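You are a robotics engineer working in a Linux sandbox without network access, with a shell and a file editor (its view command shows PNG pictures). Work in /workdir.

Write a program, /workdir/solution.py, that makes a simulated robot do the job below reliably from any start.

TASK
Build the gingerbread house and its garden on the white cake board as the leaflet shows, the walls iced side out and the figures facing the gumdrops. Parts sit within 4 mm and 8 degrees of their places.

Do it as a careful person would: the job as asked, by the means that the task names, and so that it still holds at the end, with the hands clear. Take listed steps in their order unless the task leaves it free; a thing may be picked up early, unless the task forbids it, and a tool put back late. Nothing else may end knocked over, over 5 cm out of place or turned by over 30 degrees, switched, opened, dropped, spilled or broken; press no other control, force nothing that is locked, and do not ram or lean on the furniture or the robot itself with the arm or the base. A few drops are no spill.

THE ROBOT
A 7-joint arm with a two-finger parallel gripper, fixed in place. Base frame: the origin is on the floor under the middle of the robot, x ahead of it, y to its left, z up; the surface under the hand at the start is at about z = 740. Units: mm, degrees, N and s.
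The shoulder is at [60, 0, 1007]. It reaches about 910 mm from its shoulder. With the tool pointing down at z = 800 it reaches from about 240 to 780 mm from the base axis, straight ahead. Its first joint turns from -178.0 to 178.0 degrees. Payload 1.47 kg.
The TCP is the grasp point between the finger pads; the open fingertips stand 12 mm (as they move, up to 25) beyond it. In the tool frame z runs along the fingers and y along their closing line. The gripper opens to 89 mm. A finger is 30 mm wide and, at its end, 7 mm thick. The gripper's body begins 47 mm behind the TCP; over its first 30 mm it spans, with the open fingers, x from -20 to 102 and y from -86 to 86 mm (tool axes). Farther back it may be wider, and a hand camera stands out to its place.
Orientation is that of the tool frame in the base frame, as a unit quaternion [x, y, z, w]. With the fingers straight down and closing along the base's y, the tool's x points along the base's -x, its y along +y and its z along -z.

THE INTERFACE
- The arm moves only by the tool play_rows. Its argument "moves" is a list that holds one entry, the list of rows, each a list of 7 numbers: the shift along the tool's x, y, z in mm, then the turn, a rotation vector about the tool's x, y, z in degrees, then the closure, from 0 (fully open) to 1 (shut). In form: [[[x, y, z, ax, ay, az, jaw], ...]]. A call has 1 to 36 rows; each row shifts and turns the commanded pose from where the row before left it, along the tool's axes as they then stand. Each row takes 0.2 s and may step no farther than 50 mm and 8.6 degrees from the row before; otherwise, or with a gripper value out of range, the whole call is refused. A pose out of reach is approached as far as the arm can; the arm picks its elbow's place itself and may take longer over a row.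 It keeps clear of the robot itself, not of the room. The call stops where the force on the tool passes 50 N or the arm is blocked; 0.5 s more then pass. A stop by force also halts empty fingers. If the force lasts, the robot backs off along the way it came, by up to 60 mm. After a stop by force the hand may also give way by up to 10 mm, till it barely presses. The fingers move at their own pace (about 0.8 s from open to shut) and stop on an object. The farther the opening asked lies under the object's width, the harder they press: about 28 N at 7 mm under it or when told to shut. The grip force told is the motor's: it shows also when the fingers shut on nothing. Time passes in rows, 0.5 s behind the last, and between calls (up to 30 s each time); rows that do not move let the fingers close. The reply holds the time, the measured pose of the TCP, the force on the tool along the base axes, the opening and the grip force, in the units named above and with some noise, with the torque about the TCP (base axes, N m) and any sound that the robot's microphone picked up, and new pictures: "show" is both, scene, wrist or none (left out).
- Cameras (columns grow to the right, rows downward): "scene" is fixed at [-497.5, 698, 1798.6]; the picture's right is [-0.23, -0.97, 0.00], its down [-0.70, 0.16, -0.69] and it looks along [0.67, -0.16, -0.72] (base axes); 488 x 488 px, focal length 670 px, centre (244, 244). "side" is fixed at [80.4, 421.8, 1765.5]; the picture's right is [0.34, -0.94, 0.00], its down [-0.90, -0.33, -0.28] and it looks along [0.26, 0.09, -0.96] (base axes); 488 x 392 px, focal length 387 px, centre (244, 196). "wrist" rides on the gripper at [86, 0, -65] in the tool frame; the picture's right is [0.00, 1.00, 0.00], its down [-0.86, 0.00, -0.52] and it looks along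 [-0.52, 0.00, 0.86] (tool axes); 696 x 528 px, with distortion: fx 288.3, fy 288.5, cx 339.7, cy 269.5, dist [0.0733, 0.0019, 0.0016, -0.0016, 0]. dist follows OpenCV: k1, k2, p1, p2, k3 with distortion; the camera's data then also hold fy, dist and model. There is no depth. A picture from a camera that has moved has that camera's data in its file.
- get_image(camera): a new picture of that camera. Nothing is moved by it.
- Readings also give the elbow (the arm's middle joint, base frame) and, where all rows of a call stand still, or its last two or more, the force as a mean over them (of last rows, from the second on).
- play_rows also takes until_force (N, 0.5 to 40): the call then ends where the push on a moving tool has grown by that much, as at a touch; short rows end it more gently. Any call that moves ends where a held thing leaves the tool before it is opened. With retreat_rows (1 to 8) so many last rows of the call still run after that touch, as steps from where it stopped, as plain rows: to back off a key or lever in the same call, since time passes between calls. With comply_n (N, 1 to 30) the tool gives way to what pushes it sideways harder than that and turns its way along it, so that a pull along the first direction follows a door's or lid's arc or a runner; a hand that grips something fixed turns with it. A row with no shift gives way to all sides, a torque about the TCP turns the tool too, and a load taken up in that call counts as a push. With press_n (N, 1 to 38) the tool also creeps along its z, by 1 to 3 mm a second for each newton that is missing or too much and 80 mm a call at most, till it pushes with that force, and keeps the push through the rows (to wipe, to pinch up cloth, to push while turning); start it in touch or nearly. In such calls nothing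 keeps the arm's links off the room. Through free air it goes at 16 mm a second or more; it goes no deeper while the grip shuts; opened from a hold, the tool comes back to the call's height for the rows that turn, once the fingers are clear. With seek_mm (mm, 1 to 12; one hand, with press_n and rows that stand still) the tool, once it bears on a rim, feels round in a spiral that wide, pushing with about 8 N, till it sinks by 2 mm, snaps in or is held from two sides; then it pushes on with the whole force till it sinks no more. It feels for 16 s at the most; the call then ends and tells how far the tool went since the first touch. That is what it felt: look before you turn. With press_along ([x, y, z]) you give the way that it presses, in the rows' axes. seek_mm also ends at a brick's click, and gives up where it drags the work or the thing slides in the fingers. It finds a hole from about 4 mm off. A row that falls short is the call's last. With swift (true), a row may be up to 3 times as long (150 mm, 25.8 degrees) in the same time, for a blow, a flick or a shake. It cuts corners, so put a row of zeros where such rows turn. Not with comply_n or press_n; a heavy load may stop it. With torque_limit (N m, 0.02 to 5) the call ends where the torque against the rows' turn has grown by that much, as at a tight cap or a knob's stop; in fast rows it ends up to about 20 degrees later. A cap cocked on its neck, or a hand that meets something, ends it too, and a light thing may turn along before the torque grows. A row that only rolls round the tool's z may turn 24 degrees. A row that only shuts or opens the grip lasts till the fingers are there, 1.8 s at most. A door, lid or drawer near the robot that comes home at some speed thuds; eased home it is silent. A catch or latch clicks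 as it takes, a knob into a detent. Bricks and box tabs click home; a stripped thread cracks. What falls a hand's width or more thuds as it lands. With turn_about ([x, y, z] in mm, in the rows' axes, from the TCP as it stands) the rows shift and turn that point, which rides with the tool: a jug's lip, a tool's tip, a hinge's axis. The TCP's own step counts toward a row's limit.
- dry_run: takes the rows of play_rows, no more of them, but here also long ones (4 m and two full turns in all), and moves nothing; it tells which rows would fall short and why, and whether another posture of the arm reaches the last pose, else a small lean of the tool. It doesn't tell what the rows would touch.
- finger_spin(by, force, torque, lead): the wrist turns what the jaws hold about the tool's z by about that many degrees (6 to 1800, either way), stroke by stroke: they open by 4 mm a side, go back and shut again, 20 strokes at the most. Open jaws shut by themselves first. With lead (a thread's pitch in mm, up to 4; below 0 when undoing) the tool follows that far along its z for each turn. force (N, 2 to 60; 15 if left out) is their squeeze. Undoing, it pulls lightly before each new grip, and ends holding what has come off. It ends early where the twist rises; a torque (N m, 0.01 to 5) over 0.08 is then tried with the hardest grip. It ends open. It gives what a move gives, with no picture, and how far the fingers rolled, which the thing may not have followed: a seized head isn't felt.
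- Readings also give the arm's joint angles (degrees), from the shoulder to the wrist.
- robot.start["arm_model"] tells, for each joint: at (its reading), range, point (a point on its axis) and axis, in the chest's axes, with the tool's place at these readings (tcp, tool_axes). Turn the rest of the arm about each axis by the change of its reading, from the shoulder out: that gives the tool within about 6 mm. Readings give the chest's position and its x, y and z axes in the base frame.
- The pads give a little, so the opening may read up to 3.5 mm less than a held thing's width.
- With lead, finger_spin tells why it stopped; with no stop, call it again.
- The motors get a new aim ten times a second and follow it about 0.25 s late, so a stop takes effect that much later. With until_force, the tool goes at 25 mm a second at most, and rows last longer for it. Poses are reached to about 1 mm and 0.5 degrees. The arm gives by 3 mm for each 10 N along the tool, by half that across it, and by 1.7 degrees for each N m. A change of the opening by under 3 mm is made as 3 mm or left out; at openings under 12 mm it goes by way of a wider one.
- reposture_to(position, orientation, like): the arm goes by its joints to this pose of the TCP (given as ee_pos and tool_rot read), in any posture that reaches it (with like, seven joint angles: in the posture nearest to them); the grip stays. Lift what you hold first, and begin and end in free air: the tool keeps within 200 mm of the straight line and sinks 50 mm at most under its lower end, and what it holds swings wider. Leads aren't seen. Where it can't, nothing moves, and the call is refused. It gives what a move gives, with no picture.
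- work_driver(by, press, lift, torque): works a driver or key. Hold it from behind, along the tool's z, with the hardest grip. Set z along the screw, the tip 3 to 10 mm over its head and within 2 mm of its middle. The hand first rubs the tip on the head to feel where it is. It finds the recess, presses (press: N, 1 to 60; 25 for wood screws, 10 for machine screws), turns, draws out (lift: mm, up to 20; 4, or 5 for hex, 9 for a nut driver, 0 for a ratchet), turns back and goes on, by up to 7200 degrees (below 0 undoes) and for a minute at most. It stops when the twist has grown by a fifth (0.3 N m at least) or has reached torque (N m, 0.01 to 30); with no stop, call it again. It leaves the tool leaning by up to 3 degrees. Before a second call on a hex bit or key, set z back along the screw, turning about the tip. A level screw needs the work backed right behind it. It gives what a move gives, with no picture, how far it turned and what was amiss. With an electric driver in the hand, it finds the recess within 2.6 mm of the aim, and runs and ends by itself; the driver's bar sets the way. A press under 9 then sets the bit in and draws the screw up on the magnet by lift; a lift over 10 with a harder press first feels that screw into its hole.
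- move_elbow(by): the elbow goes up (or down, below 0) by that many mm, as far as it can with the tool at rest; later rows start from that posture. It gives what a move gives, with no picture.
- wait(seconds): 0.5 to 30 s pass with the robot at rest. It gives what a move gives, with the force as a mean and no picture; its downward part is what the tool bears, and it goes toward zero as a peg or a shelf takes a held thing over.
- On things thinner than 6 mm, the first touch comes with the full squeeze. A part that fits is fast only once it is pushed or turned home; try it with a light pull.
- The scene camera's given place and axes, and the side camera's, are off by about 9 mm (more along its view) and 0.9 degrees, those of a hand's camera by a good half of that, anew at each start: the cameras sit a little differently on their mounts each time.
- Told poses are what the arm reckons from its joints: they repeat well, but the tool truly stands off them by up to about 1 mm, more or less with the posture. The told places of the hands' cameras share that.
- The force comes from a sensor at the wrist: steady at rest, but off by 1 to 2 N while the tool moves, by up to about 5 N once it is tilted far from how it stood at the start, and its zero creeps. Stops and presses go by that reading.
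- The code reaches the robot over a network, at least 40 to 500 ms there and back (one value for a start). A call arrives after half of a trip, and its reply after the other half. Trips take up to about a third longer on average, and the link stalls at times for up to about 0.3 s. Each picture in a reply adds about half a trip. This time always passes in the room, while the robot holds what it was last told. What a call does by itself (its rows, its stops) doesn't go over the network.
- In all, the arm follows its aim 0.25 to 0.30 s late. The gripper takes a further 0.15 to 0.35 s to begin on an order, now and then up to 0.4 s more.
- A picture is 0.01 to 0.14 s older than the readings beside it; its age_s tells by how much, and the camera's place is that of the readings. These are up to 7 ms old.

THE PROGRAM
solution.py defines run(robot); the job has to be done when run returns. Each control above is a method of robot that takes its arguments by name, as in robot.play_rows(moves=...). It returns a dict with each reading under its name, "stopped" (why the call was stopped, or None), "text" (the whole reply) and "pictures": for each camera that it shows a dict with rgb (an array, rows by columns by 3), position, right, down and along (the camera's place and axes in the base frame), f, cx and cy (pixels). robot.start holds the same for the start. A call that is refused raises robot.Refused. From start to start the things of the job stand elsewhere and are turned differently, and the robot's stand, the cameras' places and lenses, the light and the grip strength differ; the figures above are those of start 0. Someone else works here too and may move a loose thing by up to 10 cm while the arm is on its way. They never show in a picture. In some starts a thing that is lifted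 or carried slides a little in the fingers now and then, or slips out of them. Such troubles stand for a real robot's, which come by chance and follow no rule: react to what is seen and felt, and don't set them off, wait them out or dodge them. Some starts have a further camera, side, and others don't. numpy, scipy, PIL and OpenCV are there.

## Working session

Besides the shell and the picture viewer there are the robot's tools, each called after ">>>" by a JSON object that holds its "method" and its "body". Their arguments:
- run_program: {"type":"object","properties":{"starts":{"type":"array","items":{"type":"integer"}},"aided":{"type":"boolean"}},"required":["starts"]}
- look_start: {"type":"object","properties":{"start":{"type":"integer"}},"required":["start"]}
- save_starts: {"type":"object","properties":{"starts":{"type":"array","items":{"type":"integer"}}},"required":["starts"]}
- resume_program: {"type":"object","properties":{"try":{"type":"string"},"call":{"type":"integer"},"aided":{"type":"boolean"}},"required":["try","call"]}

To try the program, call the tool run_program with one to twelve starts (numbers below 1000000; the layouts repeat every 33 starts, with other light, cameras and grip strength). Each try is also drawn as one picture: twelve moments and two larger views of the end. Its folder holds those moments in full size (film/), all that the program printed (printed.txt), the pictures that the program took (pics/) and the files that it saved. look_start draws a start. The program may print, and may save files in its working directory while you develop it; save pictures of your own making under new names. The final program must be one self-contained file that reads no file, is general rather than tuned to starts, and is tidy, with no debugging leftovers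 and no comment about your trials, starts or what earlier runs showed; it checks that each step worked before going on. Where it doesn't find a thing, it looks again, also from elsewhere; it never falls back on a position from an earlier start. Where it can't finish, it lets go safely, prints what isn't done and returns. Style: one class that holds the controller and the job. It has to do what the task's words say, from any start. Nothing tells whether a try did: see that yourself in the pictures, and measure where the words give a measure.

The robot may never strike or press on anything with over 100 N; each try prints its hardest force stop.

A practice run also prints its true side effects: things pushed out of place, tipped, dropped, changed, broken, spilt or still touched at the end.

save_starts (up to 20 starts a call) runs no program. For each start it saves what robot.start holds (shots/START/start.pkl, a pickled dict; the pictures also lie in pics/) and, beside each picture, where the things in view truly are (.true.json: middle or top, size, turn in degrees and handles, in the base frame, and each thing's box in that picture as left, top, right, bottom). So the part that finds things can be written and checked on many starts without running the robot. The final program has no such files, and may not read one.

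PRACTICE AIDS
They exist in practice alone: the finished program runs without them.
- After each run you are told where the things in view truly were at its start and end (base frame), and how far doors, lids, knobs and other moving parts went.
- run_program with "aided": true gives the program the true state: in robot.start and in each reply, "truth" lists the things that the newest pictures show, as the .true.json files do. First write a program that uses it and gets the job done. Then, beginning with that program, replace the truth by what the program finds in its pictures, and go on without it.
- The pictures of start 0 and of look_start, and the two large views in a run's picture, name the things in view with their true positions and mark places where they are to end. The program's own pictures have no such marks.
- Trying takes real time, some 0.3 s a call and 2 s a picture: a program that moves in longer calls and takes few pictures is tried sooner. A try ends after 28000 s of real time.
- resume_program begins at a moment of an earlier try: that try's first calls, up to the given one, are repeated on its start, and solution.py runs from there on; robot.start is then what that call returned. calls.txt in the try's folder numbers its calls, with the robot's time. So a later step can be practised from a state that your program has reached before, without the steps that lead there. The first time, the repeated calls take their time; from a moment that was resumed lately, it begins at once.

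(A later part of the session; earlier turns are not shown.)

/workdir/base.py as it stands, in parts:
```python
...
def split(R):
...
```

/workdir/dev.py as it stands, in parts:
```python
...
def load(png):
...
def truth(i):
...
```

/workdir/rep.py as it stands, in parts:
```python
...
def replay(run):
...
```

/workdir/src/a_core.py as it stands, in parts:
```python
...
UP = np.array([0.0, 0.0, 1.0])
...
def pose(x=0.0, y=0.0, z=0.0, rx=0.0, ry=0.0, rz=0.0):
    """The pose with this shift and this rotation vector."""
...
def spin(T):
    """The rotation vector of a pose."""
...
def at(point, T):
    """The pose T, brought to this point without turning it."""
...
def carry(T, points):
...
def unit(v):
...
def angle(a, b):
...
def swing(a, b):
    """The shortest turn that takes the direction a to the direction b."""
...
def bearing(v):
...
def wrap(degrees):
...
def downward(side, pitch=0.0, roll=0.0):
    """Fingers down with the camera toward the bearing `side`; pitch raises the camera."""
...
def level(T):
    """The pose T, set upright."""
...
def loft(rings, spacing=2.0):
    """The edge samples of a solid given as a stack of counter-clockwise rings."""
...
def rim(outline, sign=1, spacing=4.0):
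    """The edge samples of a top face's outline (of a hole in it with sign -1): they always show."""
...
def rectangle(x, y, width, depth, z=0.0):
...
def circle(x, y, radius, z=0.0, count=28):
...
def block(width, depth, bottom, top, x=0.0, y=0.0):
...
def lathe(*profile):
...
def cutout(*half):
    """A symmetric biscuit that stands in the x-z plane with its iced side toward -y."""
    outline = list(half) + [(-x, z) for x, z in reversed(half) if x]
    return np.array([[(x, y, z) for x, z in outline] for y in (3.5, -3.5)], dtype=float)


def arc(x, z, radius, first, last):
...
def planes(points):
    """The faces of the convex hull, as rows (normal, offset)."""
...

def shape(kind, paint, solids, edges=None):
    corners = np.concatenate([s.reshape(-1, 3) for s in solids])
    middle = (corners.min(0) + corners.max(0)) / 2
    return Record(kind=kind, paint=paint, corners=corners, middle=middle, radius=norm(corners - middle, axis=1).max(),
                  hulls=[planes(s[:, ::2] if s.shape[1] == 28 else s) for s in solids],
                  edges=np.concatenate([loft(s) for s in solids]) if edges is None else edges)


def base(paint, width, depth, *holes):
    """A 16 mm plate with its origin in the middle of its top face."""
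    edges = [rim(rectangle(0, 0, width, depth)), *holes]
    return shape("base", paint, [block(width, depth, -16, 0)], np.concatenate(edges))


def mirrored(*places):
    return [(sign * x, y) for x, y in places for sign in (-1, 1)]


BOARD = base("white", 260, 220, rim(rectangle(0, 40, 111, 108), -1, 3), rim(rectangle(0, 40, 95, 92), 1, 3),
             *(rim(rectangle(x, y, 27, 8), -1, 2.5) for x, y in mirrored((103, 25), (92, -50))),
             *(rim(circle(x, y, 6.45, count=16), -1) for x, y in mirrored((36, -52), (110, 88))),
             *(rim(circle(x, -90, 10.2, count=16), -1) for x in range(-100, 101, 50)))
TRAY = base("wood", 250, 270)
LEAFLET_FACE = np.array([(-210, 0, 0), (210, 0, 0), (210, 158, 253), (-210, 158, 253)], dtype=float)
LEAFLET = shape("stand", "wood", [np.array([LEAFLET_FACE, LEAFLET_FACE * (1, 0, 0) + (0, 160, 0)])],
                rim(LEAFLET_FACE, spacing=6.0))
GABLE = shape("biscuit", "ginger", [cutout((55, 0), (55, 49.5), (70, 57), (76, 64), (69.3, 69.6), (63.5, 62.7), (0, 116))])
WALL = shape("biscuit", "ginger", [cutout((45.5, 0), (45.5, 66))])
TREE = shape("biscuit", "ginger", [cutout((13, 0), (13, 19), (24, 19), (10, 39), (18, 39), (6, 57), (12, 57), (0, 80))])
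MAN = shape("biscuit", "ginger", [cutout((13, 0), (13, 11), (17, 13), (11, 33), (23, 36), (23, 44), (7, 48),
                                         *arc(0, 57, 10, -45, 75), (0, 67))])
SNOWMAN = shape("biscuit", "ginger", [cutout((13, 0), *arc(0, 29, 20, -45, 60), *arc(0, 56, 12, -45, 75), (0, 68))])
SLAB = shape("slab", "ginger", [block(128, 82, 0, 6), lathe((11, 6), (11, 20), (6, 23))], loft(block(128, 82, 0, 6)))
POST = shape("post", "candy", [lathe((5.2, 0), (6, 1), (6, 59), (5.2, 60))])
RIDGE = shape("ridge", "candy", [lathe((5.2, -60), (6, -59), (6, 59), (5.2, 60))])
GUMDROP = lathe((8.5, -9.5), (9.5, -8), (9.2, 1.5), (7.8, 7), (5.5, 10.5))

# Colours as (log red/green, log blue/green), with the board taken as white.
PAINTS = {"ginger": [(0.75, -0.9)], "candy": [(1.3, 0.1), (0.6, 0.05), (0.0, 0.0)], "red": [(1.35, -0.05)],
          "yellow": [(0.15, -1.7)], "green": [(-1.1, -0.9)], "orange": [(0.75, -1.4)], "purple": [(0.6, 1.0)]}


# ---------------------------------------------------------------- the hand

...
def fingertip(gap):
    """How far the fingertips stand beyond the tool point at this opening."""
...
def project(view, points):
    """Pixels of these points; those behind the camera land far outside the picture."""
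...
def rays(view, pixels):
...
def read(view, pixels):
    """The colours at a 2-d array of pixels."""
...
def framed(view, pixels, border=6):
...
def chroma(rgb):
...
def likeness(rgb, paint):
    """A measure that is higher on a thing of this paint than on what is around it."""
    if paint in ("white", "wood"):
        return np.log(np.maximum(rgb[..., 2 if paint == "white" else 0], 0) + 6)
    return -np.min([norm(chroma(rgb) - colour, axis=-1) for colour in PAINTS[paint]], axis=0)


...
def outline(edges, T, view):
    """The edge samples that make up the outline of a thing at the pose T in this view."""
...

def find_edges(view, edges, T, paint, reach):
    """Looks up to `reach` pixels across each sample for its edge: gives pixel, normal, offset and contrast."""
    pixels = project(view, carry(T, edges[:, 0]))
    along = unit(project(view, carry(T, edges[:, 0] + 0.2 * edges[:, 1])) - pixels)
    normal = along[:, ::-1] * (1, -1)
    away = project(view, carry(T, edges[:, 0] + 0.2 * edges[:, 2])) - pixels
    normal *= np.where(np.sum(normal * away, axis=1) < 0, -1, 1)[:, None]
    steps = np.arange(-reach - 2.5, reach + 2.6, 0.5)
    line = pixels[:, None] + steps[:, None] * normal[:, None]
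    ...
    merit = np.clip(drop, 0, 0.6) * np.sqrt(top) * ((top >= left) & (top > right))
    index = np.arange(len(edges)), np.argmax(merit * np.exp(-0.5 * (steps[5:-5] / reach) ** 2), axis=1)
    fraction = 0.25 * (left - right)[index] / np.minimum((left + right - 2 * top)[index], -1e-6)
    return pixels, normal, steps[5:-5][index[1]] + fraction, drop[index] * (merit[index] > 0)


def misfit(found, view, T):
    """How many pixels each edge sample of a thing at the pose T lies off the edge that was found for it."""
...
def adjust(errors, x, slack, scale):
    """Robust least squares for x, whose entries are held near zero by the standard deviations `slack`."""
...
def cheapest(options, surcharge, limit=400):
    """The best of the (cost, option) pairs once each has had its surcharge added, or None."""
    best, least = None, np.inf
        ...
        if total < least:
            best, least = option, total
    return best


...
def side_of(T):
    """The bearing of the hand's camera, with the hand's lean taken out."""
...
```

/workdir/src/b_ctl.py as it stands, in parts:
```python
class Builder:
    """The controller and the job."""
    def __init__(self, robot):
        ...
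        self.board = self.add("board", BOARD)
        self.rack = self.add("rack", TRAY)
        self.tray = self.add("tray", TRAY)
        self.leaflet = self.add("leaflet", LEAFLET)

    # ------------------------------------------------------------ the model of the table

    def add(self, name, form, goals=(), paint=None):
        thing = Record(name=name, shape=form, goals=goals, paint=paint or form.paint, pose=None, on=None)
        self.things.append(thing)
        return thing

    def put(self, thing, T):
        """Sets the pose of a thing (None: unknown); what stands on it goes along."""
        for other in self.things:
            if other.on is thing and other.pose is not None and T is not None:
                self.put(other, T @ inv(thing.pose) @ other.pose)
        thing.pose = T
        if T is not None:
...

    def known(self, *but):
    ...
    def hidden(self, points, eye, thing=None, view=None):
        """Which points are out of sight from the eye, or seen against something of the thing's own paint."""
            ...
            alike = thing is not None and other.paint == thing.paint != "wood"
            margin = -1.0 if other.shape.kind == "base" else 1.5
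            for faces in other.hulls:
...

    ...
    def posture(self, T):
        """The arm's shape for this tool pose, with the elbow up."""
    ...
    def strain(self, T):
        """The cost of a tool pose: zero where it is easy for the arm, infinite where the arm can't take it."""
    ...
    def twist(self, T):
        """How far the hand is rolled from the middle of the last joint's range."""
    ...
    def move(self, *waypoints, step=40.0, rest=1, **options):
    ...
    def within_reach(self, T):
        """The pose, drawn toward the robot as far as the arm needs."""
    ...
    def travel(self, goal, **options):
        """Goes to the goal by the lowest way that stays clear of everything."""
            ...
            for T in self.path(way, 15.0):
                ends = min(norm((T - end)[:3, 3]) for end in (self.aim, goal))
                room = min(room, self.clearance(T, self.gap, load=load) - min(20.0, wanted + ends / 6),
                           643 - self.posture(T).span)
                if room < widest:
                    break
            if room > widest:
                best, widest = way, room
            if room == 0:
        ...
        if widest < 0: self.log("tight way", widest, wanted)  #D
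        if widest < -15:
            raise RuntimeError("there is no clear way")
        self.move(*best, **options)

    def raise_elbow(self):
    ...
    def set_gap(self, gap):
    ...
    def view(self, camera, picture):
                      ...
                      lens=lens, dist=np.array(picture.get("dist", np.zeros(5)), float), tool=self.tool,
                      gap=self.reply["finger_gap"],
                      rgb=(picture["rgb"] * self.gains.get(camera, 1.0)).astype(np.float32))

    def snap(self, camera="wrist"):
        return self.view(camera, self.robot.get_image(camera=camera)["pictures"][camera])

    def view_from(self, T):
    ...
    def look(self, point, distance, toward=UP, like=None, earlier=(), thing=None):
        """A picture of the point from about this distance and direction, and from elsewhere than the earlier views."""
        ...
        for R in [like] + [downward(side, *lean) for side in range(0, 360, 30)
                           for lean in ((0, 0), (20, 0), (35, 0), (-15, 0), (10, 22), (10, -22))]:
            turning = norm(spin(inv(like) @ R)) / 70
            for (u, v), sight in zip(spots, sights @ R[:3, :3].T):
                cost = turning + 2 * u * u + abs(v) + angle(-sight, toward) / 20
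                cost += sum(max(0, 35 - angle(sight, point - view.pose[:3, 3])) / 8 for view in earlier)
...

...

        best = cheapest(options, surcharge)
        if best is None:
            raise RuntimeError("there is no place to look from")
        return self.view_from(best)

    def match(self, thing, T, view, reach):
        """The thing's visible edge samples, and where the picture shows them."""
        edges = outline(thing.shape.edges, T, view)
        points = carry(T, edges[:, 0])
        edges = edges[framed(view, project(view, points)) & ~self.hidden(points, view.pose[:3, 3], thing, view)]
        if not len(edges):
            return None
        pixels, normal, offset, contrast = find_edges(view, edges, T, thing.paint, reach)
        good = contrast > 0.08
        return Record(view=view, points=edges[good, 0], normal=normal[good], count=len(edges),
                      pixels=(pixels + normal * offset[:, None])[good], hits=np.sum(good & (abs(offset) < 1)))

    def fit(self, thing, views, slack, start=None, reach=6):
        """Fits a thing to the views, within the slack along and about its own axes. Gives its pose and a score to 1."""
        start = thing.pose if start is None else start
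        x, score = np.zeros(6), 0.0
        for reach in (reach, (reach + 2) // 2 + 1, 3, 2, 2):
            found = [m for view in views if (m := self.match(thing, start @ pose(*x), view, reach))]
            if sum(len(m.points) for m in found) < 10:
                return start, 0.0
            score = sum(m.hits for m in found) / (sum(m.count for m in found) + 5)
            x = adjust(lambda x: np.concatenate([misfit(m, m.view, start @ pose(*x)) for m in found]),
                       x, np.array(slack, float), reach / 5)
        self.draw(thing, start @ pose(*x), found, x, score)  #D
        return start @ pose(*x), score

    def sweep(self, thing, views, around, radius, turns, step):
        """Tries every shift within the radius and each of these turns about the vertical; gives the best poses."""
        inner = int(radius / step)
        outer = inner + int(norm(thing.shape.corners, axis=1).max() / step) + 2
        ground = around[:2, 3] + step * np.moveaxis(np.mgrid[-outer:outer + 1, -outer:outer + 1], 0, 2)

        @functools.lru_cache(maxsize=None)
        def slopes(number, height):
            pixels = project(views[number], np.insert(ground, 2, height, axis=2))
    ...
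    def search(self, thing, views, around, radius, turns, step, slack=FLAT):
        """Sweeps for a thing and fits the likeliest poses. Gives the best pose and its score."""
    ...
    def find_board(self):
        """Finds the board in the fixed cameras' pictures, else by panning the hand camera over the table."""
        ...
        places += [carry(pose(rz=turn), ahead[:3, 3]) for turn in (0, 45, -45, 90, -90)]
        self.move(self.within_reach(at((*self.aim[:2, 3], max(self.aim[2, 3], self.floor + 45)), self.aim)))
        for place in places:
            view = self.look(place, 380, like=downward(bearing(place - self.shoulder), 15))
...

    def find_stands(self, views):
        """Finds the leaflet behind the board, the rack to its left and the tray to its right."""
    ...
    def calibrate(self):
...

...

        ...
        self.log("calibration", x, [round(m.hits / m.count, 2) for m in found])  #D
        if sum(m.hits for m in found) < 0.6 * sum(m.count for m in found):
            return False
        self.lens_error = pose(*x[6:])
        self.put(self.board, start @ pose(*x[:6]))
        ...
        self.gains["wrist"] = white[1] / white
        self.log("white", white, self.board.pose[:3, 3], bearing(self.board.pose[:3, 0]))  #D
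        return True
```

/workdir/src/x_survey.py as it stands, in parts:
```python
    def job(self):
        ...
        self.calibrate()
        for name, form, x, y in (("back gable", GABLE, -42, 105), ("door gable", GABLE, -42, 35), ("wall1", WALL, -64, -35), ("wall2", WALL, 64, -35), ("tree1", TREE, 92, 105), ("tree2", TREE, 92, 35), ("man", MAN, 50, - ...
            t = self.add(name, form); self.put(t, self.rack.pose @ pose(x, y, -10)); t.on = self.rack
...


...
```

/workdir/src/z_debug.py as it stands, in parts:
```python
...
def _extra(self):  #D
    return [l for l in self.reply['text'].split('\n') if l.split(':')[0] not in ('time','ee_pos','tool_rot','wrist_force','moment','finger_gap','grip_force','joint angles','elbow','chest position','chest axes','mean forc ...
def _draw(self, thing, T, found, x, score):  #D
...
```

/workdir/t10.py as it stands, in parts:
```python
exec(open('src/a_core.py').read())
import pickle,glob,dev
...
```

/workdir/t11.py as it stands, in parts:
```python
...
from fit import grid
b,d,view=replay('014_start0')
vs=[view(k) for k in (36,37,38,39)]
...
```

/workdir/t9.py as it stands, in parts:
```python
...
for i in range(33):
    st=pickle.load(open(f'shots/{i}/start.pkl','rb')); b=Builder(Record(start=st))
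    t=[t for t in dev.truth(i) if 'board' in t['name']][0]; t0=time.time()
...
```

```bash
cd /workdir; cat > t12.py <<'EOF'
exec(open('rep.py').read())
b,d,view=replay('014_start0')
v,w=view(38),view(0); B=inv(b.board.pose)
def on(v,px,z):
    r=rays(v,np.array(px,float)); return carry(B,v.pose[:3,3]+r*((z-v.pose[2,3])/r[:,2])[:,None])[:,:2].ravel()
w.pose=w.told@b.lens_error
for z in (740,770,800,830,860): print(z,on(v,[(275,475),(695,118)],z),on(w,[(14,214),(428,466)],z))
for i in range(33):
    T=dev.truth(i); bb=[t for t in T if 'board' in t['name']][0]; P=pose(*bb['centre'],rz=bb['yaw'])
    print(i,carry(inv(P),b.shoulder)[:2],bb['yaw'],end=' | ')
EOF
python t12.py
```

```text
740 [ 560.81 -370.19  567.89  145.88] [ 536.65 -359.58  556.09  419.53]
770 [ 544.99 -342.7   551.33  119.13] [ 505.24 -344.09  522.89  363.18]
800 [ 529.17 -315.21  534.76   92.38] [ 473.83 -328.59  489.69  306.83]
830 [ 513.35 -287.71  518.2    65.64] [ 442.43 -313.09  456.49  250.48]
860 [ 497.54 -260.22  501.64   38.89] [ 411.02 -297.6   423.29  194.12]
0 [ 122.4  -567.88] -45.0 | 1 [ -69.9 -400. ] -90.0 | 2 [  79.1 -424. ] -90.0 | 3 [  57.08 -540.97] -40.0 | 4 [  72.9  -567.88] -45.0 | 5 [  21.99 -467.47] -45.0 | 6 [  30.1 -400. ] -90.0 | 7 [ 138.06 -511.86] -48.0 | 8 [ 123.11 -517.67] -45.0 | 9 [  72.2  -517.67] -45.0 | 10 [  72.9  -567.88] -45.0 | 11 [  72.2  -517.67] -45.0 | 12 [  22.7  -567.17] -45.0 | 13 [  11.05 -464.9 ] -44.0 | 14 [  21.99 -467.47] -45.0 | 15 [  80.1 -450. ] -90.0 | 16 [ -27.51 -467.47] -45.0 | 17 [ -27.51 -467.47] -45.0 | 18 [ 122.4  -567.88] -45.0 | 19 [ 133.1 -373. ] -90.0 | 20 [  72.9  -467.47] -45.0 | 21 [  80.1 -450. ] -90.0 | 22 [  80.1 -450. ] -90.0 | 23 [ 130.1 -500. ] -90.0 | 24 [  30.81 -545.5 ] -46.0 | 25 [  22.7  -517.67] -45.0 | 26 [ -27.51 -467.47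] -45.0 | 27 [ -27.51 -567.88] -45.0 | 28 [  72.2  -517.67] -45.0 | 29 [  21.99 -467.47] -45.0 | 30 [ 110.04 -534.87] -50.0 | 31 [  90.22 -423.02] -48.0 | 32 [   3.91 -549.64] -44.0 | 
```

```bash
cd /workdir; python - <<'EOF'
s=open('src/a_core.py').read()
a=s.index('def shape(kind'); b=s.index('# ---------------------------------------------------------------- the hand')
s=s[:a]+'''def shape(kind, paint, solids, edges=None):
    corners = np.concatenate([s.reshape(-1, 3) for s in solids])
    middle = (corners.min(0) + corners.max(0)) / 2
    return Record(kind=kind, paint=paint, solids=solids, corners=corners, middle=middle,
                  radius=norm(corners - middle, axis=1).max(),
                  hulls=[planes(s[:, ::2] if s.shape[1] == 28 else s) for s in solids],
                  edges=np.concatenate([loft(s) for s in solids]) if edges is None else edges)


def base(paint, width, depth, holes=(), extras=()):
    """A 16 mm plate with its origin in the middle of its top face."""
    edges = np.concatenate([rim(rectangle(0, 0, width, depth)), *holes])
    return shape("base", paint, [block(width, depth, -16, 0), *extras], edges)


def biscuit(*half):
    return shape("biscuit", "ginger", [cutout(*half)])


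def mirrored(*places):
    return [(sign * x, y) for x, y in places for sign in (-1, 1)]


BOARD = base("white", 260, 220, [
    rim(rectangle(0, 40, 111, 108), -1, 3), rim(rectangle(0, 40, 95, 92), 1, 3),
    *(rim(rectangle(x, y, 27, 8), -1, 2.5) for x, y in mirrored((103, 25), (92, -50))),
    *(rim(circle(x, y, 6.45, count=16), -1) for x, y in mirrored((36, -52), (110, 88))),
    *(rim(circle(x, -90, 10.2, count=16), -1) for x in range(-100, 101, 50))])
RACK = base("wood", 250, 270)
TRAY = base("wood", 250, 270, extras=[block(10, 24, 0, 12, x, -71) for x in (-80, 0)])
LEAFLET_FACE = np.array([(-210, 0, 0), (210, 0, 0), (210, 158, 253), (-210, 158, 253)], dtype=float)
LEAFLET = shape("leaflet", "wood", [np.array([LEAFLET_FACE, LEAFLET_FACE * (1, 0, 0) + (0, 160, 0)])],
                rim(LEAFLET_FACE, spacing=6.0))
GABLE = biscuit((55, 0), (55, 49.5), (70, 57), (76, 64), (69.3, 69.6), (63.5, 62.7), (0, 116))
WALL = biscuit((45.5, 0), (45.5, 66))
TREE = biscuit((13, 0), (13, 20), (24, 20), (11, 39), (18, 39), (7, 57), (12, 57), (0, 80))
MAN = biscuit((13, 0), (13, 15), (17.5, 15), (12, 35), (23, 35), (23, 45), (6, 47), *arc(0, 57, 10.3, -45, 90))
SNOWMAN = biscuit((13, 0), (13, 14), *arc(0, 28.5, 19.5, -30, 60), *arc(0, 56, 12, -45, 90))
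SLAB = shape("slab", "ginger", [block(128, 82, 0, 6), lathe((11, 6), (11, 20), (6, 23))], loft(block(128, 82, 0, 6)))
POST = shape("post", "candy", [lathe((5.2, 0), (6, 1), (6, 59), (5.2, 60))])
RIDGE = shape("ridge", "candy", [lathe((5.2, -60), (6, -59), (6, 59), (5.2, 60))[..., [2, 0, 1]]])
GUMDROP = shape("gumdrop", None, [lathe((8.5, -9.5), (9.5, -8), (9.2, 1.5), (7.8, 7), (5.5, 10.5))])
SCALLOPS = np.array([(x, y - 10 * abs(np.sin(np.pi * x / 20)), 6.7) for x in range(-60, 61, 2) for y in (-22, -5, 12, 29)])

# Colours as (log red/green, log blue/green), with the board taken as white.
PAINTS = {"ginger": (0.56, -0.8), "red": (1.05, -0.06), "yellow": (0.17, -1.2), "green": (-0.7, -0.63),
          "orange": (0.6, -0.92), "purple": (0.45, 0.7)}

# The leaflet's steps: each part's name and shape, the stand and seat that hold it, and its place on the board.
PEAK = pose(0, 40, 106)
STEPS = [
    ("door gable", GABLE, "rack", pose(-42, 35, -10), pose(0, -10, -10)),
    ("back gable", GABLE, "rack", pose(-42, 105, -10), pose(0, 90, -10, rz=180)),
    ("left wall", WALL, "rack", pose(64, -35, -10), pose(-51.5, 40, -10, rz=-90)),
    ("right wall", WALL, "rack", pose(-64, -35, -10), pose(51.5, 40, -10, rz=90)),
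    ("right roof slab", SLAB, None, None, PEAK @ pose(rz=90) @ pose(rx=40) @ pose(y=-41.9)),
    ("left roof slab", SLAB, None, None, PEAK @ pose(rz=-90) @ pose(rx=40) @ pose(y=-41.9)),
    ("ridge stick", RIDGE, "tray", pose(-40, -71, 12), PEAK @ pose(z=7.9, rz=90)),
    ("back left post", POST, "tray", pose(95, -39, -11), pose(-110, 88, -10)),
    ("back right post", POST, "tray", pose(95, 9, -11), pose(110, 88, -10)),
    ("front left post", POST, "tray", pose(95, 57, -11), pose(-36, -52, -10)),
    ("front right post", POST, "tray", pose(95, 105, -11), pose(36, -52, -10)),
    ("left tree", TREE, "rack", pose(92, 35, -10), pose(-103, 25, -10)),
    ("right tree", TREE, "rack", pose(92, 105, -10), pose(103, 25, -10)),
    ("man", MAN, "rack", pose(50, -100, -10), pose(-92, -50, -10)),
    ("snowman", SNOWMAN, "rack", pose(-50, -100, -10), pose(92, -50, -10)),
    *((f"{colour} gumdrop", GUMDROP, None, None, pose(50 * k - 100, -90, 6.5))
      for k, colour in enumerate(("red", "yellow", "green", "orange", "purple")))]

# For each kind of part: its width, the opening that holds it softly, the least grip force that will do,
# the opening on the way to it, and the slack of its fit. Openings under 6 mm bring the full squeeze, which
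# snaps gingerbread.
HANDLING = {
    "biscuit": Record(width=7, squeeze=6.02, firm=2.2, opening=20, slack=(4, 4, 2, 3, 0.4, 2)),
    "slab": Record(width=22, squeeze=19.2, firm=4.0, opening=34, slack=(6, 6, 4, 4, 4, 6)),
    "ridge": Record(width=12, squeeze=9.7, firm=4.0, opening=22, slack=(6, 6, 2, 0, 2, 5)),
    "post": Record(width=12, squeeze=9.7, firm=4.0, opening=23, slack=(4, 4, 2, 2, 2, 0)),
    "gumdrop": Record(width=18.5, squeeze=16.2, firm=3.0, opening=27, slack=(4, 4, 4, 25, 25, 0))}


'''+s[b:]
s=s.replace('''    outline = list(half) + [(-x, z) for x, z in reversed(half) if x]''','''    outline = list(half) + [(-x, z) for x, z in reversed(half) if x > 0.01]''')
s=s.replace('''    return -np.min([norm(chroma(rgb) - colour, axis=-1) for colour in PAINTS[paint]], axis=0)''','''    if paint == "candy":
        return np.minimum(chroma(rgb) @ (0.5, 1.5), 0.25)
    a, b = unit(np.array(PAINTS[paint]))
    return np.minimum(chroma(rgb) @ (a, b), norm(PAINTS[paint])) - 1.5 * abs(chroma(rgb) @ (-b, a))''')
s=s.replace('''def find_edges(view, edges, T, paint, reach):
    """Looks up to `reach` pixels across each sample for its edge: gives pixel, normal, offset and contrast."""
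    pixels = project(view, carry(T, edges[:, 0]))
    along = unit(project(view, carry(T, edges[:, 0] + 0.2 * edges[:, 1])) - pixels)
    normal = along[:, ::-1] * (1, -1)
    away = project(view, carry(T, edges[:, 0] + 0.2 * edges[:, 2])) - pixels
    normal *= np.where(np.sum(normal * away, axis=1) < 0, -1, 1)[:, None]
''','''def stencil(view, solids, T):
    """The pixels that these solids cover at the pose T."""
    mask = np.zeros(view.rgb.shape[:2], np.uint8)
    for rings in solids:
        rings = np.round(8 * project(view, carry(T, rings))).astype(np.int32)
        ahead = np.roll(rings, -1, axis=1)
        for face in [rings[0], rings[-1], *np.stack([rings[:-1], ahead[:-1], ahead[1:], rings[1:]], axis=2).reshape(-1, 4, 2)]:
            cv2.fillPoly(mask, [face], 1, shift=3)
    return mask


def trace(view, edges, T):
    """The pixel of each edge sample, and the outward normal of its edge in the picture."""
    pixels, ahead, away = (project(view, carry(T, edges[:, 0] + 0.2 * edges[:, k] * bool(k))) for k in range(3))
    normal = unit(ahead - pixels)[:, ::-1] * (1, -1)
    return pixels, normal * np.where(np.sum(normal * (away - pixels), axis=1) < 0, -1, 1)[:, None]


def find_edges(view, pixels, normal, paint, reach):
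    """Looks up to `reach` pixels along each normal for the edge of a thing: gives its offset and its contrast."""
    along = normal[:, ::-1] * (1, -1)
''').replace("np.arange(len(edges)), np.argmax(merit","np.arange(len(pixels)), np.argmax(merit").replace("    return pixels, normal, steps[5:-5][index[1]]","    return steps[5:-5][index[1]]")
s=s.replace('''    """The best of the (cost, option) pairs once each has had its surcharge added, or None."""''','''    """The best of the (cost, option) pairs once each has had its surcharge added; (inf, None) if none will do."""''').replace('''            best, least = option, total
    return best''','''            best, least = option, total
    return least, best''')
s+='''

def blobs(view, paint, mask=0):
    """The patches of this paint in a picture: middle pixel, area and how round each is."""
    tone = likeness(cv2.GaussianBlur(view.rgb, (0, 0), 0.8), paint)
    patch = ((tone > 0.62 * norm(PAINTS[paint])) & (mask == 0)).astype(np.uint8)
    found = []
    for contour in cv2.findContours(cv2.morphologyEx(patch, cv2.MORPH_OPEN, np.ones((3, 3))),
                                    cv2.RETR_EXTERNAL, cv2.CHAIN_APPROX_NONE)[0]:
        m = cv2.moments(cv2.convexHull(contour))
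        if m["m00"] > 20:
            found.append((np.array([m["m10"], m["m01"]]) / m["m00"], m["m00"],
                          cv2.contourArea(contour) / (np.pi * cv2.minEnclosingCircle(contour)[1] ** 2)))
    return found


def meeting_point(lines, near):
    """The point nearest to the lines (origin, direction); `near` settles what they leave open."""
    across = [np.eye(3) - np.outer(direction, direction) for _, direction in lines]
    return np.linalg.solve(sum(across) + 0.01 * np.eye(3), sum(M @ line[0] for M, line in zip(across, lines)) + 0.01 * near)
'''
open('src/a_core.py','w').write(s)

s=open('src/b_ctl.py').read()
s=s.replace('self.add("rack", TRAY)','self.add("rack", RACK)')
s=s.replace('''        self.leaflet = self.add("leaflet", LEAFLET)
''','''        self.leaflet = self.add("leaflet", LEAFLET)
        self.parts = [self.add(*step) for step in STEPS]
''')
s=s.replace('''    def add(self, name, form, goals=(), paint=None):
        thing = Record(name=name, shape=form, goals=goals, paint=paint or form.paint, pose=None, on=None)
''','''    def add(self, name, form, stand=None, seat=None, goal=None):
        thing = Record(name=name, shape=form, kind=form.kind, paint=form.paint or name.split()[0], pose=None,
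                       on=stand and getattr(self, stand), seat=seat, goal=goal, done=False)
''')
s=s.replace('''            if other.on is thing and other.pose is not None and T is not None:
                self.put(other, T @ inv(thing.pose) @ other.pose)
''','''            if other.on is thing and T is not None:
                self.put(other, T @ (other.seat if thing.pose is None else inv(thing.pose) @ other.pose))
''').replace('other.shape.kind == "base"','other.kind == "base"')
s=s.replace('''                ends = min(norm((T - end)[:3, 3]) for end in (self.aim, goal))
                room = min(room, self.clearance(T, self.gap, load=load) - min(20.0, wanted + ends / 6),
                           643 - self.posture(T).span)
                if room < widest:
                    break
''','''                ends = min(norm((T - end)[:3, 3]) for end in (self.aim, goal))
                clearance = self.clearance(T, self.gap, load=load)
                blocked = clearance < min(wanted, 2.0) - 0.5 or self.posture(T).span > 644
                room = -np.inf if blocked else min(room, clearance - min(20.0, wanted + ends / 6))
                if room <= widest:
                    break
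''').replace('''        if widest < -15:
''','''        if best is None:
''')
s=s.replace('''((0, 0), (20, 0), (35, 0), (-15, 0), (10, 22), (10, -22))]''','''((0, 0), (20, 0), (35, 0), (-15, 0), (10, 25), (10, -25))]''').replace("angle(-sight, toward) / 20","angle(-sight, toward) / 12")
s=s.replace("        best = cheapest(options, surcharge)\n        if best is None:\n            raise RuntimeError(\"there is no place","        _, best = cheapest(options, surcharge)\n        if best is None:\n            raise RuntimeError(\"there is no place")
a=s.index('    def match(self'); b=s.index('    def sweep(self')
s=s[:a]+'''    def match(self, thing, T, view, reach):
        """The thing's visible edge samples, and where the picture shows them."""
        edges = outline(thing.shape.edges, T, view)
        pixels, normal = trace(view, edges, T)
        seen = framed(view, pixels) & ~self.hidden(carry(T, edges[:, 0]), view.pose[:3, 3], thing, view)
        if thing.kind == "biscuit":
            columns, rows = np.round(pixels + 2.5 * normal)[seen].astype(int).T
            seen[seen] = stencil(view, thing.shape.solids, T)[rows, columns] == 0
        if not seen.any():
            return None
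        points, pixels, normal = edges[seen, 0], pixels[seen], normal[seen]
        offset, contrast = find_edges(view, pixels, normal, thing.paint, reach)
        good = contrast > 0.08
        return Record(view=view, points=points[good], normal=normal[good], count=len(points),
                      pixels=(pixels + normal * offset[:, None])[good], hits=np.sum(good / (1 + offset ** 4)))

    def fit(self, thing, views, slack, start=None, reach=6, axes=None):
        """Fits a thing to the views, within the slack along and about the given axes (else its own).

        Gives its pose and the share of its visible outline that lies on edges in the pictures."""
        start = thing.pose if start is None else start
        axes = start if axes is None else axes
        within, x, score = inv(axes) @ start, np.zeros(6), 0.0
        for reach in (reach, reach // 2 + 1, min(reach, 3), 2, 2):
            found = [m for view in views if (m := self.match(thing, axes @ pose(*x) @ within, view, reach))]
            if sum(len(m.points) for m in found) < 10:
                return start, 0.0
            score = sum(m.hits for m in found) / (sum(m.count for m in found) + 5)
            x = adjust(lambda x: np.concatenate([misfit(m, m.view, axes @ pose(*x) @ within) for m in found]),
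                       x, np.array(slack, float), reach / 5)
        self.draw(thing, axes @ pose(*x) @ within, found, x, score)  #D
        return axes @ pose(*x) @ within, score

'''+s[b:]
s=s.replace('''        self.move(self.within_reach(at((*self.aim[:2, 3], max(self.aim[2, 3], self.floor + 45)), self.aim)))
''','''        twist = self.twist(self.aim)
        above = (*self.aim[:2, 3], max(self.aim[2, 3], self.floor + 45))
        self.move(self.within_reach(at(above, pose(rz=np.clip(twist, -90, 90) - twist) @ self.aim)))
        self.raise_elbow()
''')
s=s.replace('''        if sum(m.hits for m in found) < 0.6 * sum(m.count for m in found):
            return False
''','''        if sum(m.hits for m in found) < 0.6 * sum(m.count for m in found):
            raise RuntimeError("the board is not where it was")
''').replace('''bearing(self.board.pose[:3, 0]))  #D
        return True
''','''bearing(self.board.pose[:3, 0]))  #D
''')
open('src/b_ctl.py','w').write(s)
EOF
cat > src/c_job.py <<'EOF'

    def relocate(self, stand):
        """Looks for the board, the rack or the tray around its last place."""
        views = []
        for attempt in range(4):
            views.append(self.look(stand.pose[:3, 3], 330, earlier=views))
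            if attempt:
                riders = [(part, inv(stand.pose) @ part.pose) for part in self.known() if part.on is stand]
                around = level(stand.pose)
                for part, _ in riders:
                    part.pose = None
                T, score = self.search(stand, views, around, 140, np.arange(-36, 37, 2), 4, (9, 9, 1.5, 0, 0, 5))
                for part, seat in riders:
                    self.put(part, stand.pose @ seat)
                self.log("relocate", stand.name, (inv(stand.pose) @ T)[:3, 3], score)  #D
                if score > 0.35:
                    self.put(stand, T)
                    self.put(stand, self.fit(stand, views, (3, 3, 1.5, 0, 0, 2))[0])
                    return views
        raise RuntimeError(f"the {stand.name} was not found again")

    def refresh(self, stand, views):
        """Corrects the pose of a plate from close views. False if it is in view but not where it was."""
        T, score = self.fit(stand, views, (1.5, 1.5, 0.8, 0.05, 0.05, 0.4), level(stand.pose), reach=8)
        self.log("  refresh", stand.name, (inv(stand.pose) @ T)[:3, 3], spin(inv(stand.pose) @ T), score)  #D
        if score > 0.5:
            self.put(stand, level(T))
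        return score > 0.5

    # ------------------------------------------------------------ finding the loose parts

    def ground(self, origin, direction, height):
        """Where a ray comes down to this height above the plates, or above the table beside them."""
        point = origin + direction * (self.table + 16 + height - origin[2]) / direction[2]
        if any(np.all(abs(carry(inv(plate.pose), point)[:2]) < plate.shape.corners[2, :2])
               for plate in (self.board, self.rack, self.tray)):
            return point
        return origin + direction * (self.table + height - origin[2]) / direction[2]

    def spot(self, thing, views):
        """Places that look like this gumdrop, or like this slab's knob; the likeliest first."""
        paint, height, size = ("red", 15, 430) if thing.kind == "slab" else (thing.paint, 10, 340)
        places = []
        for view in views:
            mask = sum(stencil(view, other.shape.solids, other.pose) for other in self.known(thing) if other.kind != "base")
            for pixel, area, roundness in blobs(view, paint, cv2.dilate(mask, np.ones((5, 5)))):
                sight = rays(view, pixel)[0]
                if sight[2] < -0.3:
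                    point = self.ground(view.pose[:3, 3], sight, height)
                    depth, lean = (point - view.pose[:3, 3]) @ view.pose[:3, 2], sight @ view.pose[:3, 2]
                    odd = abs(np.log(area * (depth / view.lens[0, 0]) ** 2 * lean / size))
                    if odd < 1.3:
                        places.append((point, roundness * np.exp(-odd ** 2) * sight[2] ** 2))
        ranked = []
        while places:
            best = max(places, key=lambda place: place[1])[0]
            ranked.append((sum(weight for point, weight in places if norm(point - best) < 28), best))
            places = [place for place in places if norm(place[0] - best) >= 28]
        self.log("  spots", thing.name, [(round(w, 2), carry(inv(self.board.pose), p).round()) for w, p in sorted(ranked, key=lambda place: -place[0])[:4]])  #D
        return [point for _, point in sorted(ranked, key=lambda place: -place[0])]

    def fit_slab(self, thing, views, knob):
        T, score = self.search(thing, views, pose(*(knob - 15 * UP)), 20, range(0, 180, 4), 2, (6, 6, 8, 12, 12, 6))

        def icing(T):
            return sum(np.sum(likeness(read(view, pixels[None])[0], "white")[framed(view, pixels) & framed(view, pixels[::-1])])
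                       for view in views for pixels in [project(view, carry(T, SCALLOPS))])

        self.log("  slab", thing.name, T[:3, 3], bearing(T[:3, 0]), angle(T[:3, 2], UP), score, icing(T) - icing(T @ pose(rz=180)))  #D
        return max(T, T @ pose(rz=180), key=icing), score

    def fit_gumdrop(self, thing, views, near):
        lines = []
        for view in views:
            sights = [rays(view, pixel)[0] for pixel, area, _ in blobs(view, thing.paint) if 150 < area < 9000]
            sights = [(angle(sight, near - view.pose[:3, 3]), sight) for sight in sights]
            lines += [(view.pose[:3, 3], sight) for off, sight in sorted(sights, key=lambda s: s[0])[:1] if off < 14]
        centre = meeting_point(lines, near)
        leans = [(0, 0), (180, 0), *itertools.product([90], range(0, 360, 45)), *itertools.product([45, 135], range(0, 360, 90))]
        fits = [self.fit(thing, views, HANDLING["gumdrop"].slack, pose(*centre, rz=side) @ pose(ry=lean), 8) for lean, side in leans]
        T, score = max(fits, key=lambda result: result[1])
        self.log("  gumdrop", thing.name, carry(inv(self.board.pose), T[:3, 3]), "axis", self.board.pose[:3, :3].T @ T[:3, 2], score, "next", max([s for U, s in fits if angle(U[:3, 2], T[:3, 2]) > 25] + [0]))  #D
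        return self.fit(thing, views, HANDLING["gumdrop"].slack, T, 3)

    def identify(self, thing, point):
        """Takes close looks at a place; if the slab or gumdrop is there, notes its pose and gives the views."""
        views, distance = [], 170 if thing.kind == "slab" else 120
        across = unit(np.cross(point - self.shoulder, UP))
        for toward in (UP + 0.7 * across, UP - 0.7 * across, UP):
            views.append(self.look(point, distance, toward, earlier=views, thing=thing))
            if len(views) > 1:
                T, score = (self.fit_slab if thing.kind == "slab" else self.fit_gumdrop)(thing, views, point)
                if score > 0.55:
                    thing.on = None
                    self.put(thing, T)
                    return views
        return None

    def scan(self, places, distance=300):
        return [self.look(carry(self.tray.pose, (x, y, 0)), distance) for x, y in places]

    def map_loose_parts(self):
        """Notes roughly where the slabs and the gumdrops lie, so that the hand keeps off them."""
        views = self.scan([(-130, 60), (-90, -110), (110, -90), (110, 90)])
        self.refresh(self.tray, views)
        for part in self.parts:
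            if part.kind == "slab":
                fits = (self.fit_slab(part, views, point) for point in self.spot(part, views)[:4])
                self.put(part, next((T for T, score in fits if score > 0.5), None))
            elif part.kind == "gumdrop":
                self.put(part, next((pose(*point) for point in self.spot(part, views)), None))

    def find(self, thing):
        """Looks for a part that is not where it was thought to be."""
        self.log("FIND", thing.name)  #D
        if thing.on is not None:
            self.relocate(thing.on)
            return
        last = self.tray.pose[:3, 3] if thing.pose is None else thing.pose[:3, 3]
        self.put(thing, None)
        tried = []
        for place in [last] + [carry(self.tray.pose, (x, y, 0)) for x, y in (
                (-140, 60), (-140, -110), (60, -150), (160, -60), (160, 100), (0, 150), (-300, -130), (-300, 150), (-460, 0))]:
            for point in self.spot(thing, [self.look(place, 260)])[:2]:
                if all(norm(point - other) > 20 for other in tried):
                    tried.append(point)
                    if self.identify(thing, point):
                        return
        raise RuntimeError("it was not found")

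    # ------------------------------------------------------------ planning a move

    def grasps(self, thing):
        """(cost, tool pose in the thing's frame) of the ways to take hold of it."""
        tip = fingertip(HANDLING[thing.kind].width)
        if thing.kind == "gumdrop":
            axis = thing.pose[:3, 2]
            sides = [bearing(plate.pose[:3, 0]) + side for plate, step in ((self.board, 15), (self.tray, 90))
                     for side in range(0, 360, step)]
            sides += [bearing(axis), bearing(-axis)] if abs(axis[2]) < 0.98 else []
            for side, pitch, shift, depth in itertools.product(sides, (-30, -15, 0, 15, 30, 45), (-9, -5, 0, 5, 9), (3.5, 6)):
                grasp = inv(thing.pose) @ at(thing.pose[:3, 3], downward(side, pitch)) @ pose(shift, 0, depth - tip)
                yield abs(pitch) / 20 + abs(shift) / 8 + (6 - depth) / 4 + 8 * abs(grasp[2, 1]), grasp
            return
        top = thing.shape.corners[:, 2].max()
        pinch, sides, pitches = {"biscuit": (top * 0.88 - 6, (0, 180), range(-50, 51, 5)),
                                 "post": (47, range(0, 360, 15), (-30, -15, 0, 15, 30)),
                                 "ridge": (11, (0, 180), (0,)),
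                                 "slab": (23.5, range(0, 360, 30), (0,))}[thing.kind]
        for side, pitch in itertools.product(sides, pitches):
            yield abs(pitch) / 12, pose(z=pinch) @ downward(side, pitch) @ pose(z=15 - tip)

    @staticmethod
    def turnings(grasp):
        """(cost, pitch of the hand, whether it is the last move) for setting down a gumdrop that is held so."""
        across, lean = abs(grasp[2, 1]), np.degrees(np.arctan2(grasp[2, 0], -grasp[2, 2]))
        if across > 0.3:
            return [(36 if across > 0.95 else 45, 0, False)]
        options = [(0, lean, True), (15, lean, False)] if -35 < lean < 50 else []
        for pitch in (-30, 0, 30, 45, 60, 65):
            rest = abs(wrap(lean - pitch))
            options.append((abs(pitch) / 30 + (15 + rest / 5 if rest < 33 else 30 + abs(rest - 90) / 10 if 60 < rest < 125 else 45), pitch, False))
        return options

    def targets(self, thing, grasp):
        """(cost, target) of the poses in which a thing that is held so may be let go."""
        goal = self.board.pose @ thing.goal
        if thing.kind != "gumdrop":
            turns = {"post": range(0, 360, 15), "ridge": (0, 180)}.get(thing.kind, (0,))
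            return [(0, Record(pose=goal @ pose(rz=turn), last=True)) for turn in turns]
        spots = carry(self.tray.pose, [(x, y, 0) for x in (-70, -20, 30) for y in (0, 40, 80)])
        others = [self.middle(other) for other in self.known(thing) if other.kind != "base"]
        spots = sorted(spots, key=lambda p: norm(p - self.tray.pose[:3, 3]) / 4 - min(80, norm(others - p, axis=1).min()))
        targets = []
        for cost, pitch, last in self.turnings(grasp):
            if last:
                first = bearing(self.board.pose[:3, 0]) - side_of(goal @ grasp)
                targets += [(cost, Record(pose=goal @ pose(rz=first + turn), last=True)) for turn in range(0, 360, 15)]
                continue
            for (rank, spot), side in itertools.product(enumerate(spots[:2]), range(0, 360, 20)):
                T = at((0, 0, 0), downward(side, pitch) @ inv(grasp))
                T = at(spot - UP * carry(T, thing.shape.corners)[:, 2].min(), T)
                facing = max(0, T[:3, 2] @ unit(self.shoulder - spot)) if cost >= 30 else 0
                targets.append((cost + rank / 2 + 5 * facing, Record(pose=T, last=False)))
        return targets

    @staticmethod
    def backed_off(thing, T, distance=55):
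        """The tool pose T, this far back along the way that the fingers come in."""
        return pose(z=distance) @ T if thing.kind == "gumdrop" else T @ pose(z=-distance)

    def opening(self, thing, grasp):
        if thing.kind == "gumdrop":
            return np.ptp(thing.shape.corners @ grasp[:3, 1]) + 8
        return HANDLING[thing.kind].opening

    def effort(self, thing, T, gap):
        """The cost of having the open hand at T, on its way there and back."""
        cost = self.strain(T) + self.strain(self.backed_off(thing, T)) / 2 + self.strain(pose(z=14) @ T) / 2
        for distance, needed in ((0, 1.0), (14, 1.0), (32, 2.0), (55, 7.0)):
            if cost < np.inf:
                room = self.clearance(self.backed_off(thing, T, distance), gap, (thing,))
                cost += np.inf if room < needed else 3 / room
        return cost

    def choose_target(self, thing, grasp):
        gap = HANDLING[thing.kind].opening
        return cheapest([(cost + self.strain(target.pose @ grasp) / 2, target) for cost, target in self.targets(thing, grasp)],
                        lambda target: self.effort(thing, target.pose @ grasp, gap), 60)

    def choose_grasp(self, thing):
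        def least(grasp):
            return min(option[0] for option in self.turnings(grasp)) if thing.kind == "gumdrop" else 0

        def surcharge(grasp):
            cost = self.effort(thing, thing.pose @ grasp, self.opening(thing, grasp))
            if cost < np.inf:
                key = tuple(np.round(inv(grasp)[:3, 2 if thing.kind in ("post", "gumdrop") else 0:], 1).ravel())
                if key not in placing:
                    placing[key] = self.choose_target(thing, grasp)[0]
                cost += placing[key] - least(grasp)
            return cost

        placing = {}
        cost, grasp = cheapest([(cost + least(grasp) + norm(spin(inv(self.aim) @ thing.pose @ grasp)) / 150, grasp)
                                for cost, grasp in self.grasps(thing)], surcharge, 1500)
        if grasp is None:
            raise RuntimeError("the hand can't get at it")
        self.log("  grasp", thing.name, cost, "side", wrap(side_of(thing.pose @ grasp) - bearing(self.board.pose[:3, 0])), "tilt", angle((thing.pose @ grasp)[:3, 2], -UP), "span", self.posture(thing.pose @ grasp).span, "room", self.clearance(thing.pose @ grasp, self.opening(thing, grasp), (thing,)), inv(grasp)[:3, 3], self.turnings(grasp)[0] if thing.kind == "gumdrop" else "")  #D
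        return grasp

    # ------------------------------------------------------------ picking

    def settle(self, T, point=(0, 0, 0), tolerance=0.35):
        """Brings a point (given in the tool frame) to where the pose T has it, as closely as the arm will."""
        for _ in range(4):
            error = carry(T, point) - carry(self.tool, point)
            if norm(error * (1, 1, 0.5)) < tolerance and norm(spin(inv(T) @ self.tool)) < 0.4:
                break
            self.move(pose(*(0.4 * error * (norm(error) < 2))) @ T)

    def measure(self, thing):
        """Looks at the thing from the side and from where the hand will go in. Gives the grasp, or None."""
        if thing.kind == "gumdrop":
            self.gap = HANDLING["gumdrop"].opening
            views = self.identify(thing, thing.pose[:3, 3])
            if views is None:
                return None
            for plate in (self.board, self.tray):
                self.refresh(plate, views)
            grasp = self.choose_grasp(thing)
        else:
            grasp = self.choose_grasp(thing)
            above, middle = self.backed_off(thing, thing.pose @ grasp), self.middle(thing)
            across = above[:3, 1] * np.sign(above[:3, 1] @ (self.shoulder - middle))
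            self.gap = self.opening(thing, grasp)
            views = [self.look(middle, 115 + 0.6 * thing.shape.radius, UP + across, above, thing=thing)]
        self.gap = self.opening(thing, grasp)
        views.append(self.view_from(self.backed_off(thing, thing.pose @ grasp)))
        T, score = self.fit(thing, views, HANDLING[thing.kind].slack, reach=4 if thing.kind == "gumdrop" else 10)
        last = self.match(thing, T, views[-1], 2)
        self.log("  measure", thing.name, T[:3, 3], (inv(thing.pose) @ T)[:3, 3], spin(inv(thing.pose) @ T), score, last and (last.hits / last.count, last.count))  #D
        if score < 0.4 or (last and last.hits < 0.25 * last.count - 3):
            return None
        if thing.kind == "gumdrop":
            grasp = inv(T) @ pose(*(T - thing.pose)[:3, 3]) @ thing.pose @ grasp
        self.put(thing, T)
        return grasp

    def grip(self, thing):
        """Closes softly on the thing. The grip force scatters, so a weak hold is let go and tried again."""
        handling, opening = HANDLING[thing.kind], self.gap
        squeeze = handling.squeeze
        for attempt in range(8):
            self.set_gap(squeeze)
            force = self.reply["grip_force"]
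            self.log("  grip", squeeze, self.reply["finger_gap"], force)  #D
            if force >= handling.firm * (1 if attempt < 5 else 0.7):
                return True
            if force < 0.4 and attempt >= 2:
                break
            self.set_gap(min(opening, handling.width + 12))
            squeeze = max(6.02, squeeze - 0.5, handling.squeeze - 1)
        self.set_gap(opening)
        return False

    def pick(self, thing):
        self.raise_elbow()
        grasp = None if thing.pose is None else self.measure(thing)
        if grasp is None:
            self.find(thing)
            return
        T = thing.pose @ grasp
        self.move(self.backed_off(thing, T, 42), rest=0)
        self.move(T, step=3.5, until_force=3)
        self.log("  down", (inv(T) @ self.tool)[:3, 3], self.reply["stopped"], self.reply["wrist_force"])  #D
        short = norm((T - self.tool)[:3, 3])
        if self.reply["stopped"] and short < 3.5:
            T = self.backed_off(thing, T, short + 0.5)
        if short < 3.5:
            self.settle(T, tolerance=0.6)
        if short >= 3.5 or not self.grip(thing):
            self.move(self.backed_off(thing, T), step=15)
            return
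        if thing.kind == "gumdrop" and abs(grasp[2, 1]) < 0.3:
            grasp = swing(UP - grasp[2, 1] * grasp[:3, 1], UP) @ grasp
            off = inv(self.tool) @ T
        else:
            off = inv(self.tool) @ thing.pose @ grasp
        self.held, self.hold = thing, pose(off[0, 3], 0, off[2, 3], ry=spin(off)[1]) @ inv(grasp)
        thing.on, thing.done = None, False
        self.move(pose(z=14) @ T, step=4, rest=0)
        self.log("  lifted", off[:3, 3], spin(off), self.reply["grip_force"], self.reply["wrist_force"])  #D

    # ------------------------------------------------------------ placing

    def check_hold(self, view):
        """Compares the held thing with a picture, and notes how it has slid in the fingers."""
        thing = self.held
        pads = view.tool @ pose(z=12)
        still, expected = self.fit(thing, [view], (0.25, 0.25, 0.25, 0.2, 0.2, 0.2), reach=3, axes=pads)
        slid, score = self.fit(thing, [view], (5, 0.3, 5, 0.3, 6, 0.3), reach=14, axes=pads)
        D = inv(pads) @ slid @ inv(thing.pose) @ pads; E = inv(pads) @ still @ inv(thing.pose) @ pads  #D
        self.log("  hold", expected, E[:3, 3], spin(E), "loose", score, D[:3, 3], spin(D), self.reply["grip_force"])  #D
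        if score > expected + 0.12 and score > 0.4:
            self.log("SLID")  #D
            self.hold = inv(view.tool) @ slid
            self.put(thing, slid)
            return False
        return True

    def bring(self, T, **options):
        """Moves the held thing to the pose T."""
        return self.move(T @ inv(self.hold), **options)

    def insert(self, target):
        """Feels the held thing into its slot or hole, trying the likeliest spot that is left each time."""
        thing = self.held
        play = np.array((0.5, 0.5 if thing.kind == "post" else 0.8))
        shifts = np.mgrid[-4:4.1:0.2, -3:3.1:0.2].reshape(2, -1).T
        odds = 1 / (1 + np.sum((shifts / (0.7, 0.5)) ** 2, axis=1)) ** 2
        fits = np.exp(-np.sum(((shifts[:, None] - shifts) / play) ** 4, axis=2))
        for attempt in range(24):
            x, y = shifts[np.argmax(fits @ odds)]
            self.settle(target @ pose(x, y, 12.5) @ inv(self.hold), self.hold[:3, 3])
            self.bring(target @ pose(x, y, 6), step=0.7, until_force=1.0, rest=0)
            reached = (inv(target) @ thing.pose)[:3, 3]
            self.log("  peck", (round(x, 1), round(y, 1)), reached, self.reply["stopped"] and "STOP", self.reply["wrist_force"])  #D
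            if not self.reply["stopped"] or reached[2] < 7:
                for _ in range(2):
                    if not self.bring(target @ pose(*reached[:2], -0.8), step=1.0, until_force=1.3, rest=0):
                        reached = (inv(target) @ thing.pose)[:3, 3]
                    if not self.reply["stopped"] or reached[2] < 2:
                        break
                self.log("  seated", (inv(target) @ thing.pose)[:3, 3], self.reply["stopped"] and "STOP", self.reply["wrist_force"])  #D
                return
            odds *= 1 - 0.85 * np.exp(-np.sum(((shifts - reached[:2]) / play) ** 4, axis=1))
            self.hold = inv(self.tool) @ pose(z=np.clip(9.7 - reached[2], -1, 2)) @ thing.pose
            self.bring(target @ pose(*reached[:2], 12.5), step=3, rest=0)
        raise RuntimeError("it does not go into its slot")

    def lay(self, target, up):
        """Lowers the held thing along `up` until it rests."""
        self.bring(pose(*(5 * up)) @ target, step=5)
        self.settle(pose(*(5 * up)) @ target @ inv(self.hold), self.hold[:3, 3], 0.45)
        self.bring(pose(*(-2 * up)) @ target, step=0.8, until_force=1.0, rest=0)
        self.log("  laid", (inv(target) @ self.held.pose)[:3, 3], self.reply["stopped"] and "STOP", self.reply["wrist_force"])  #D

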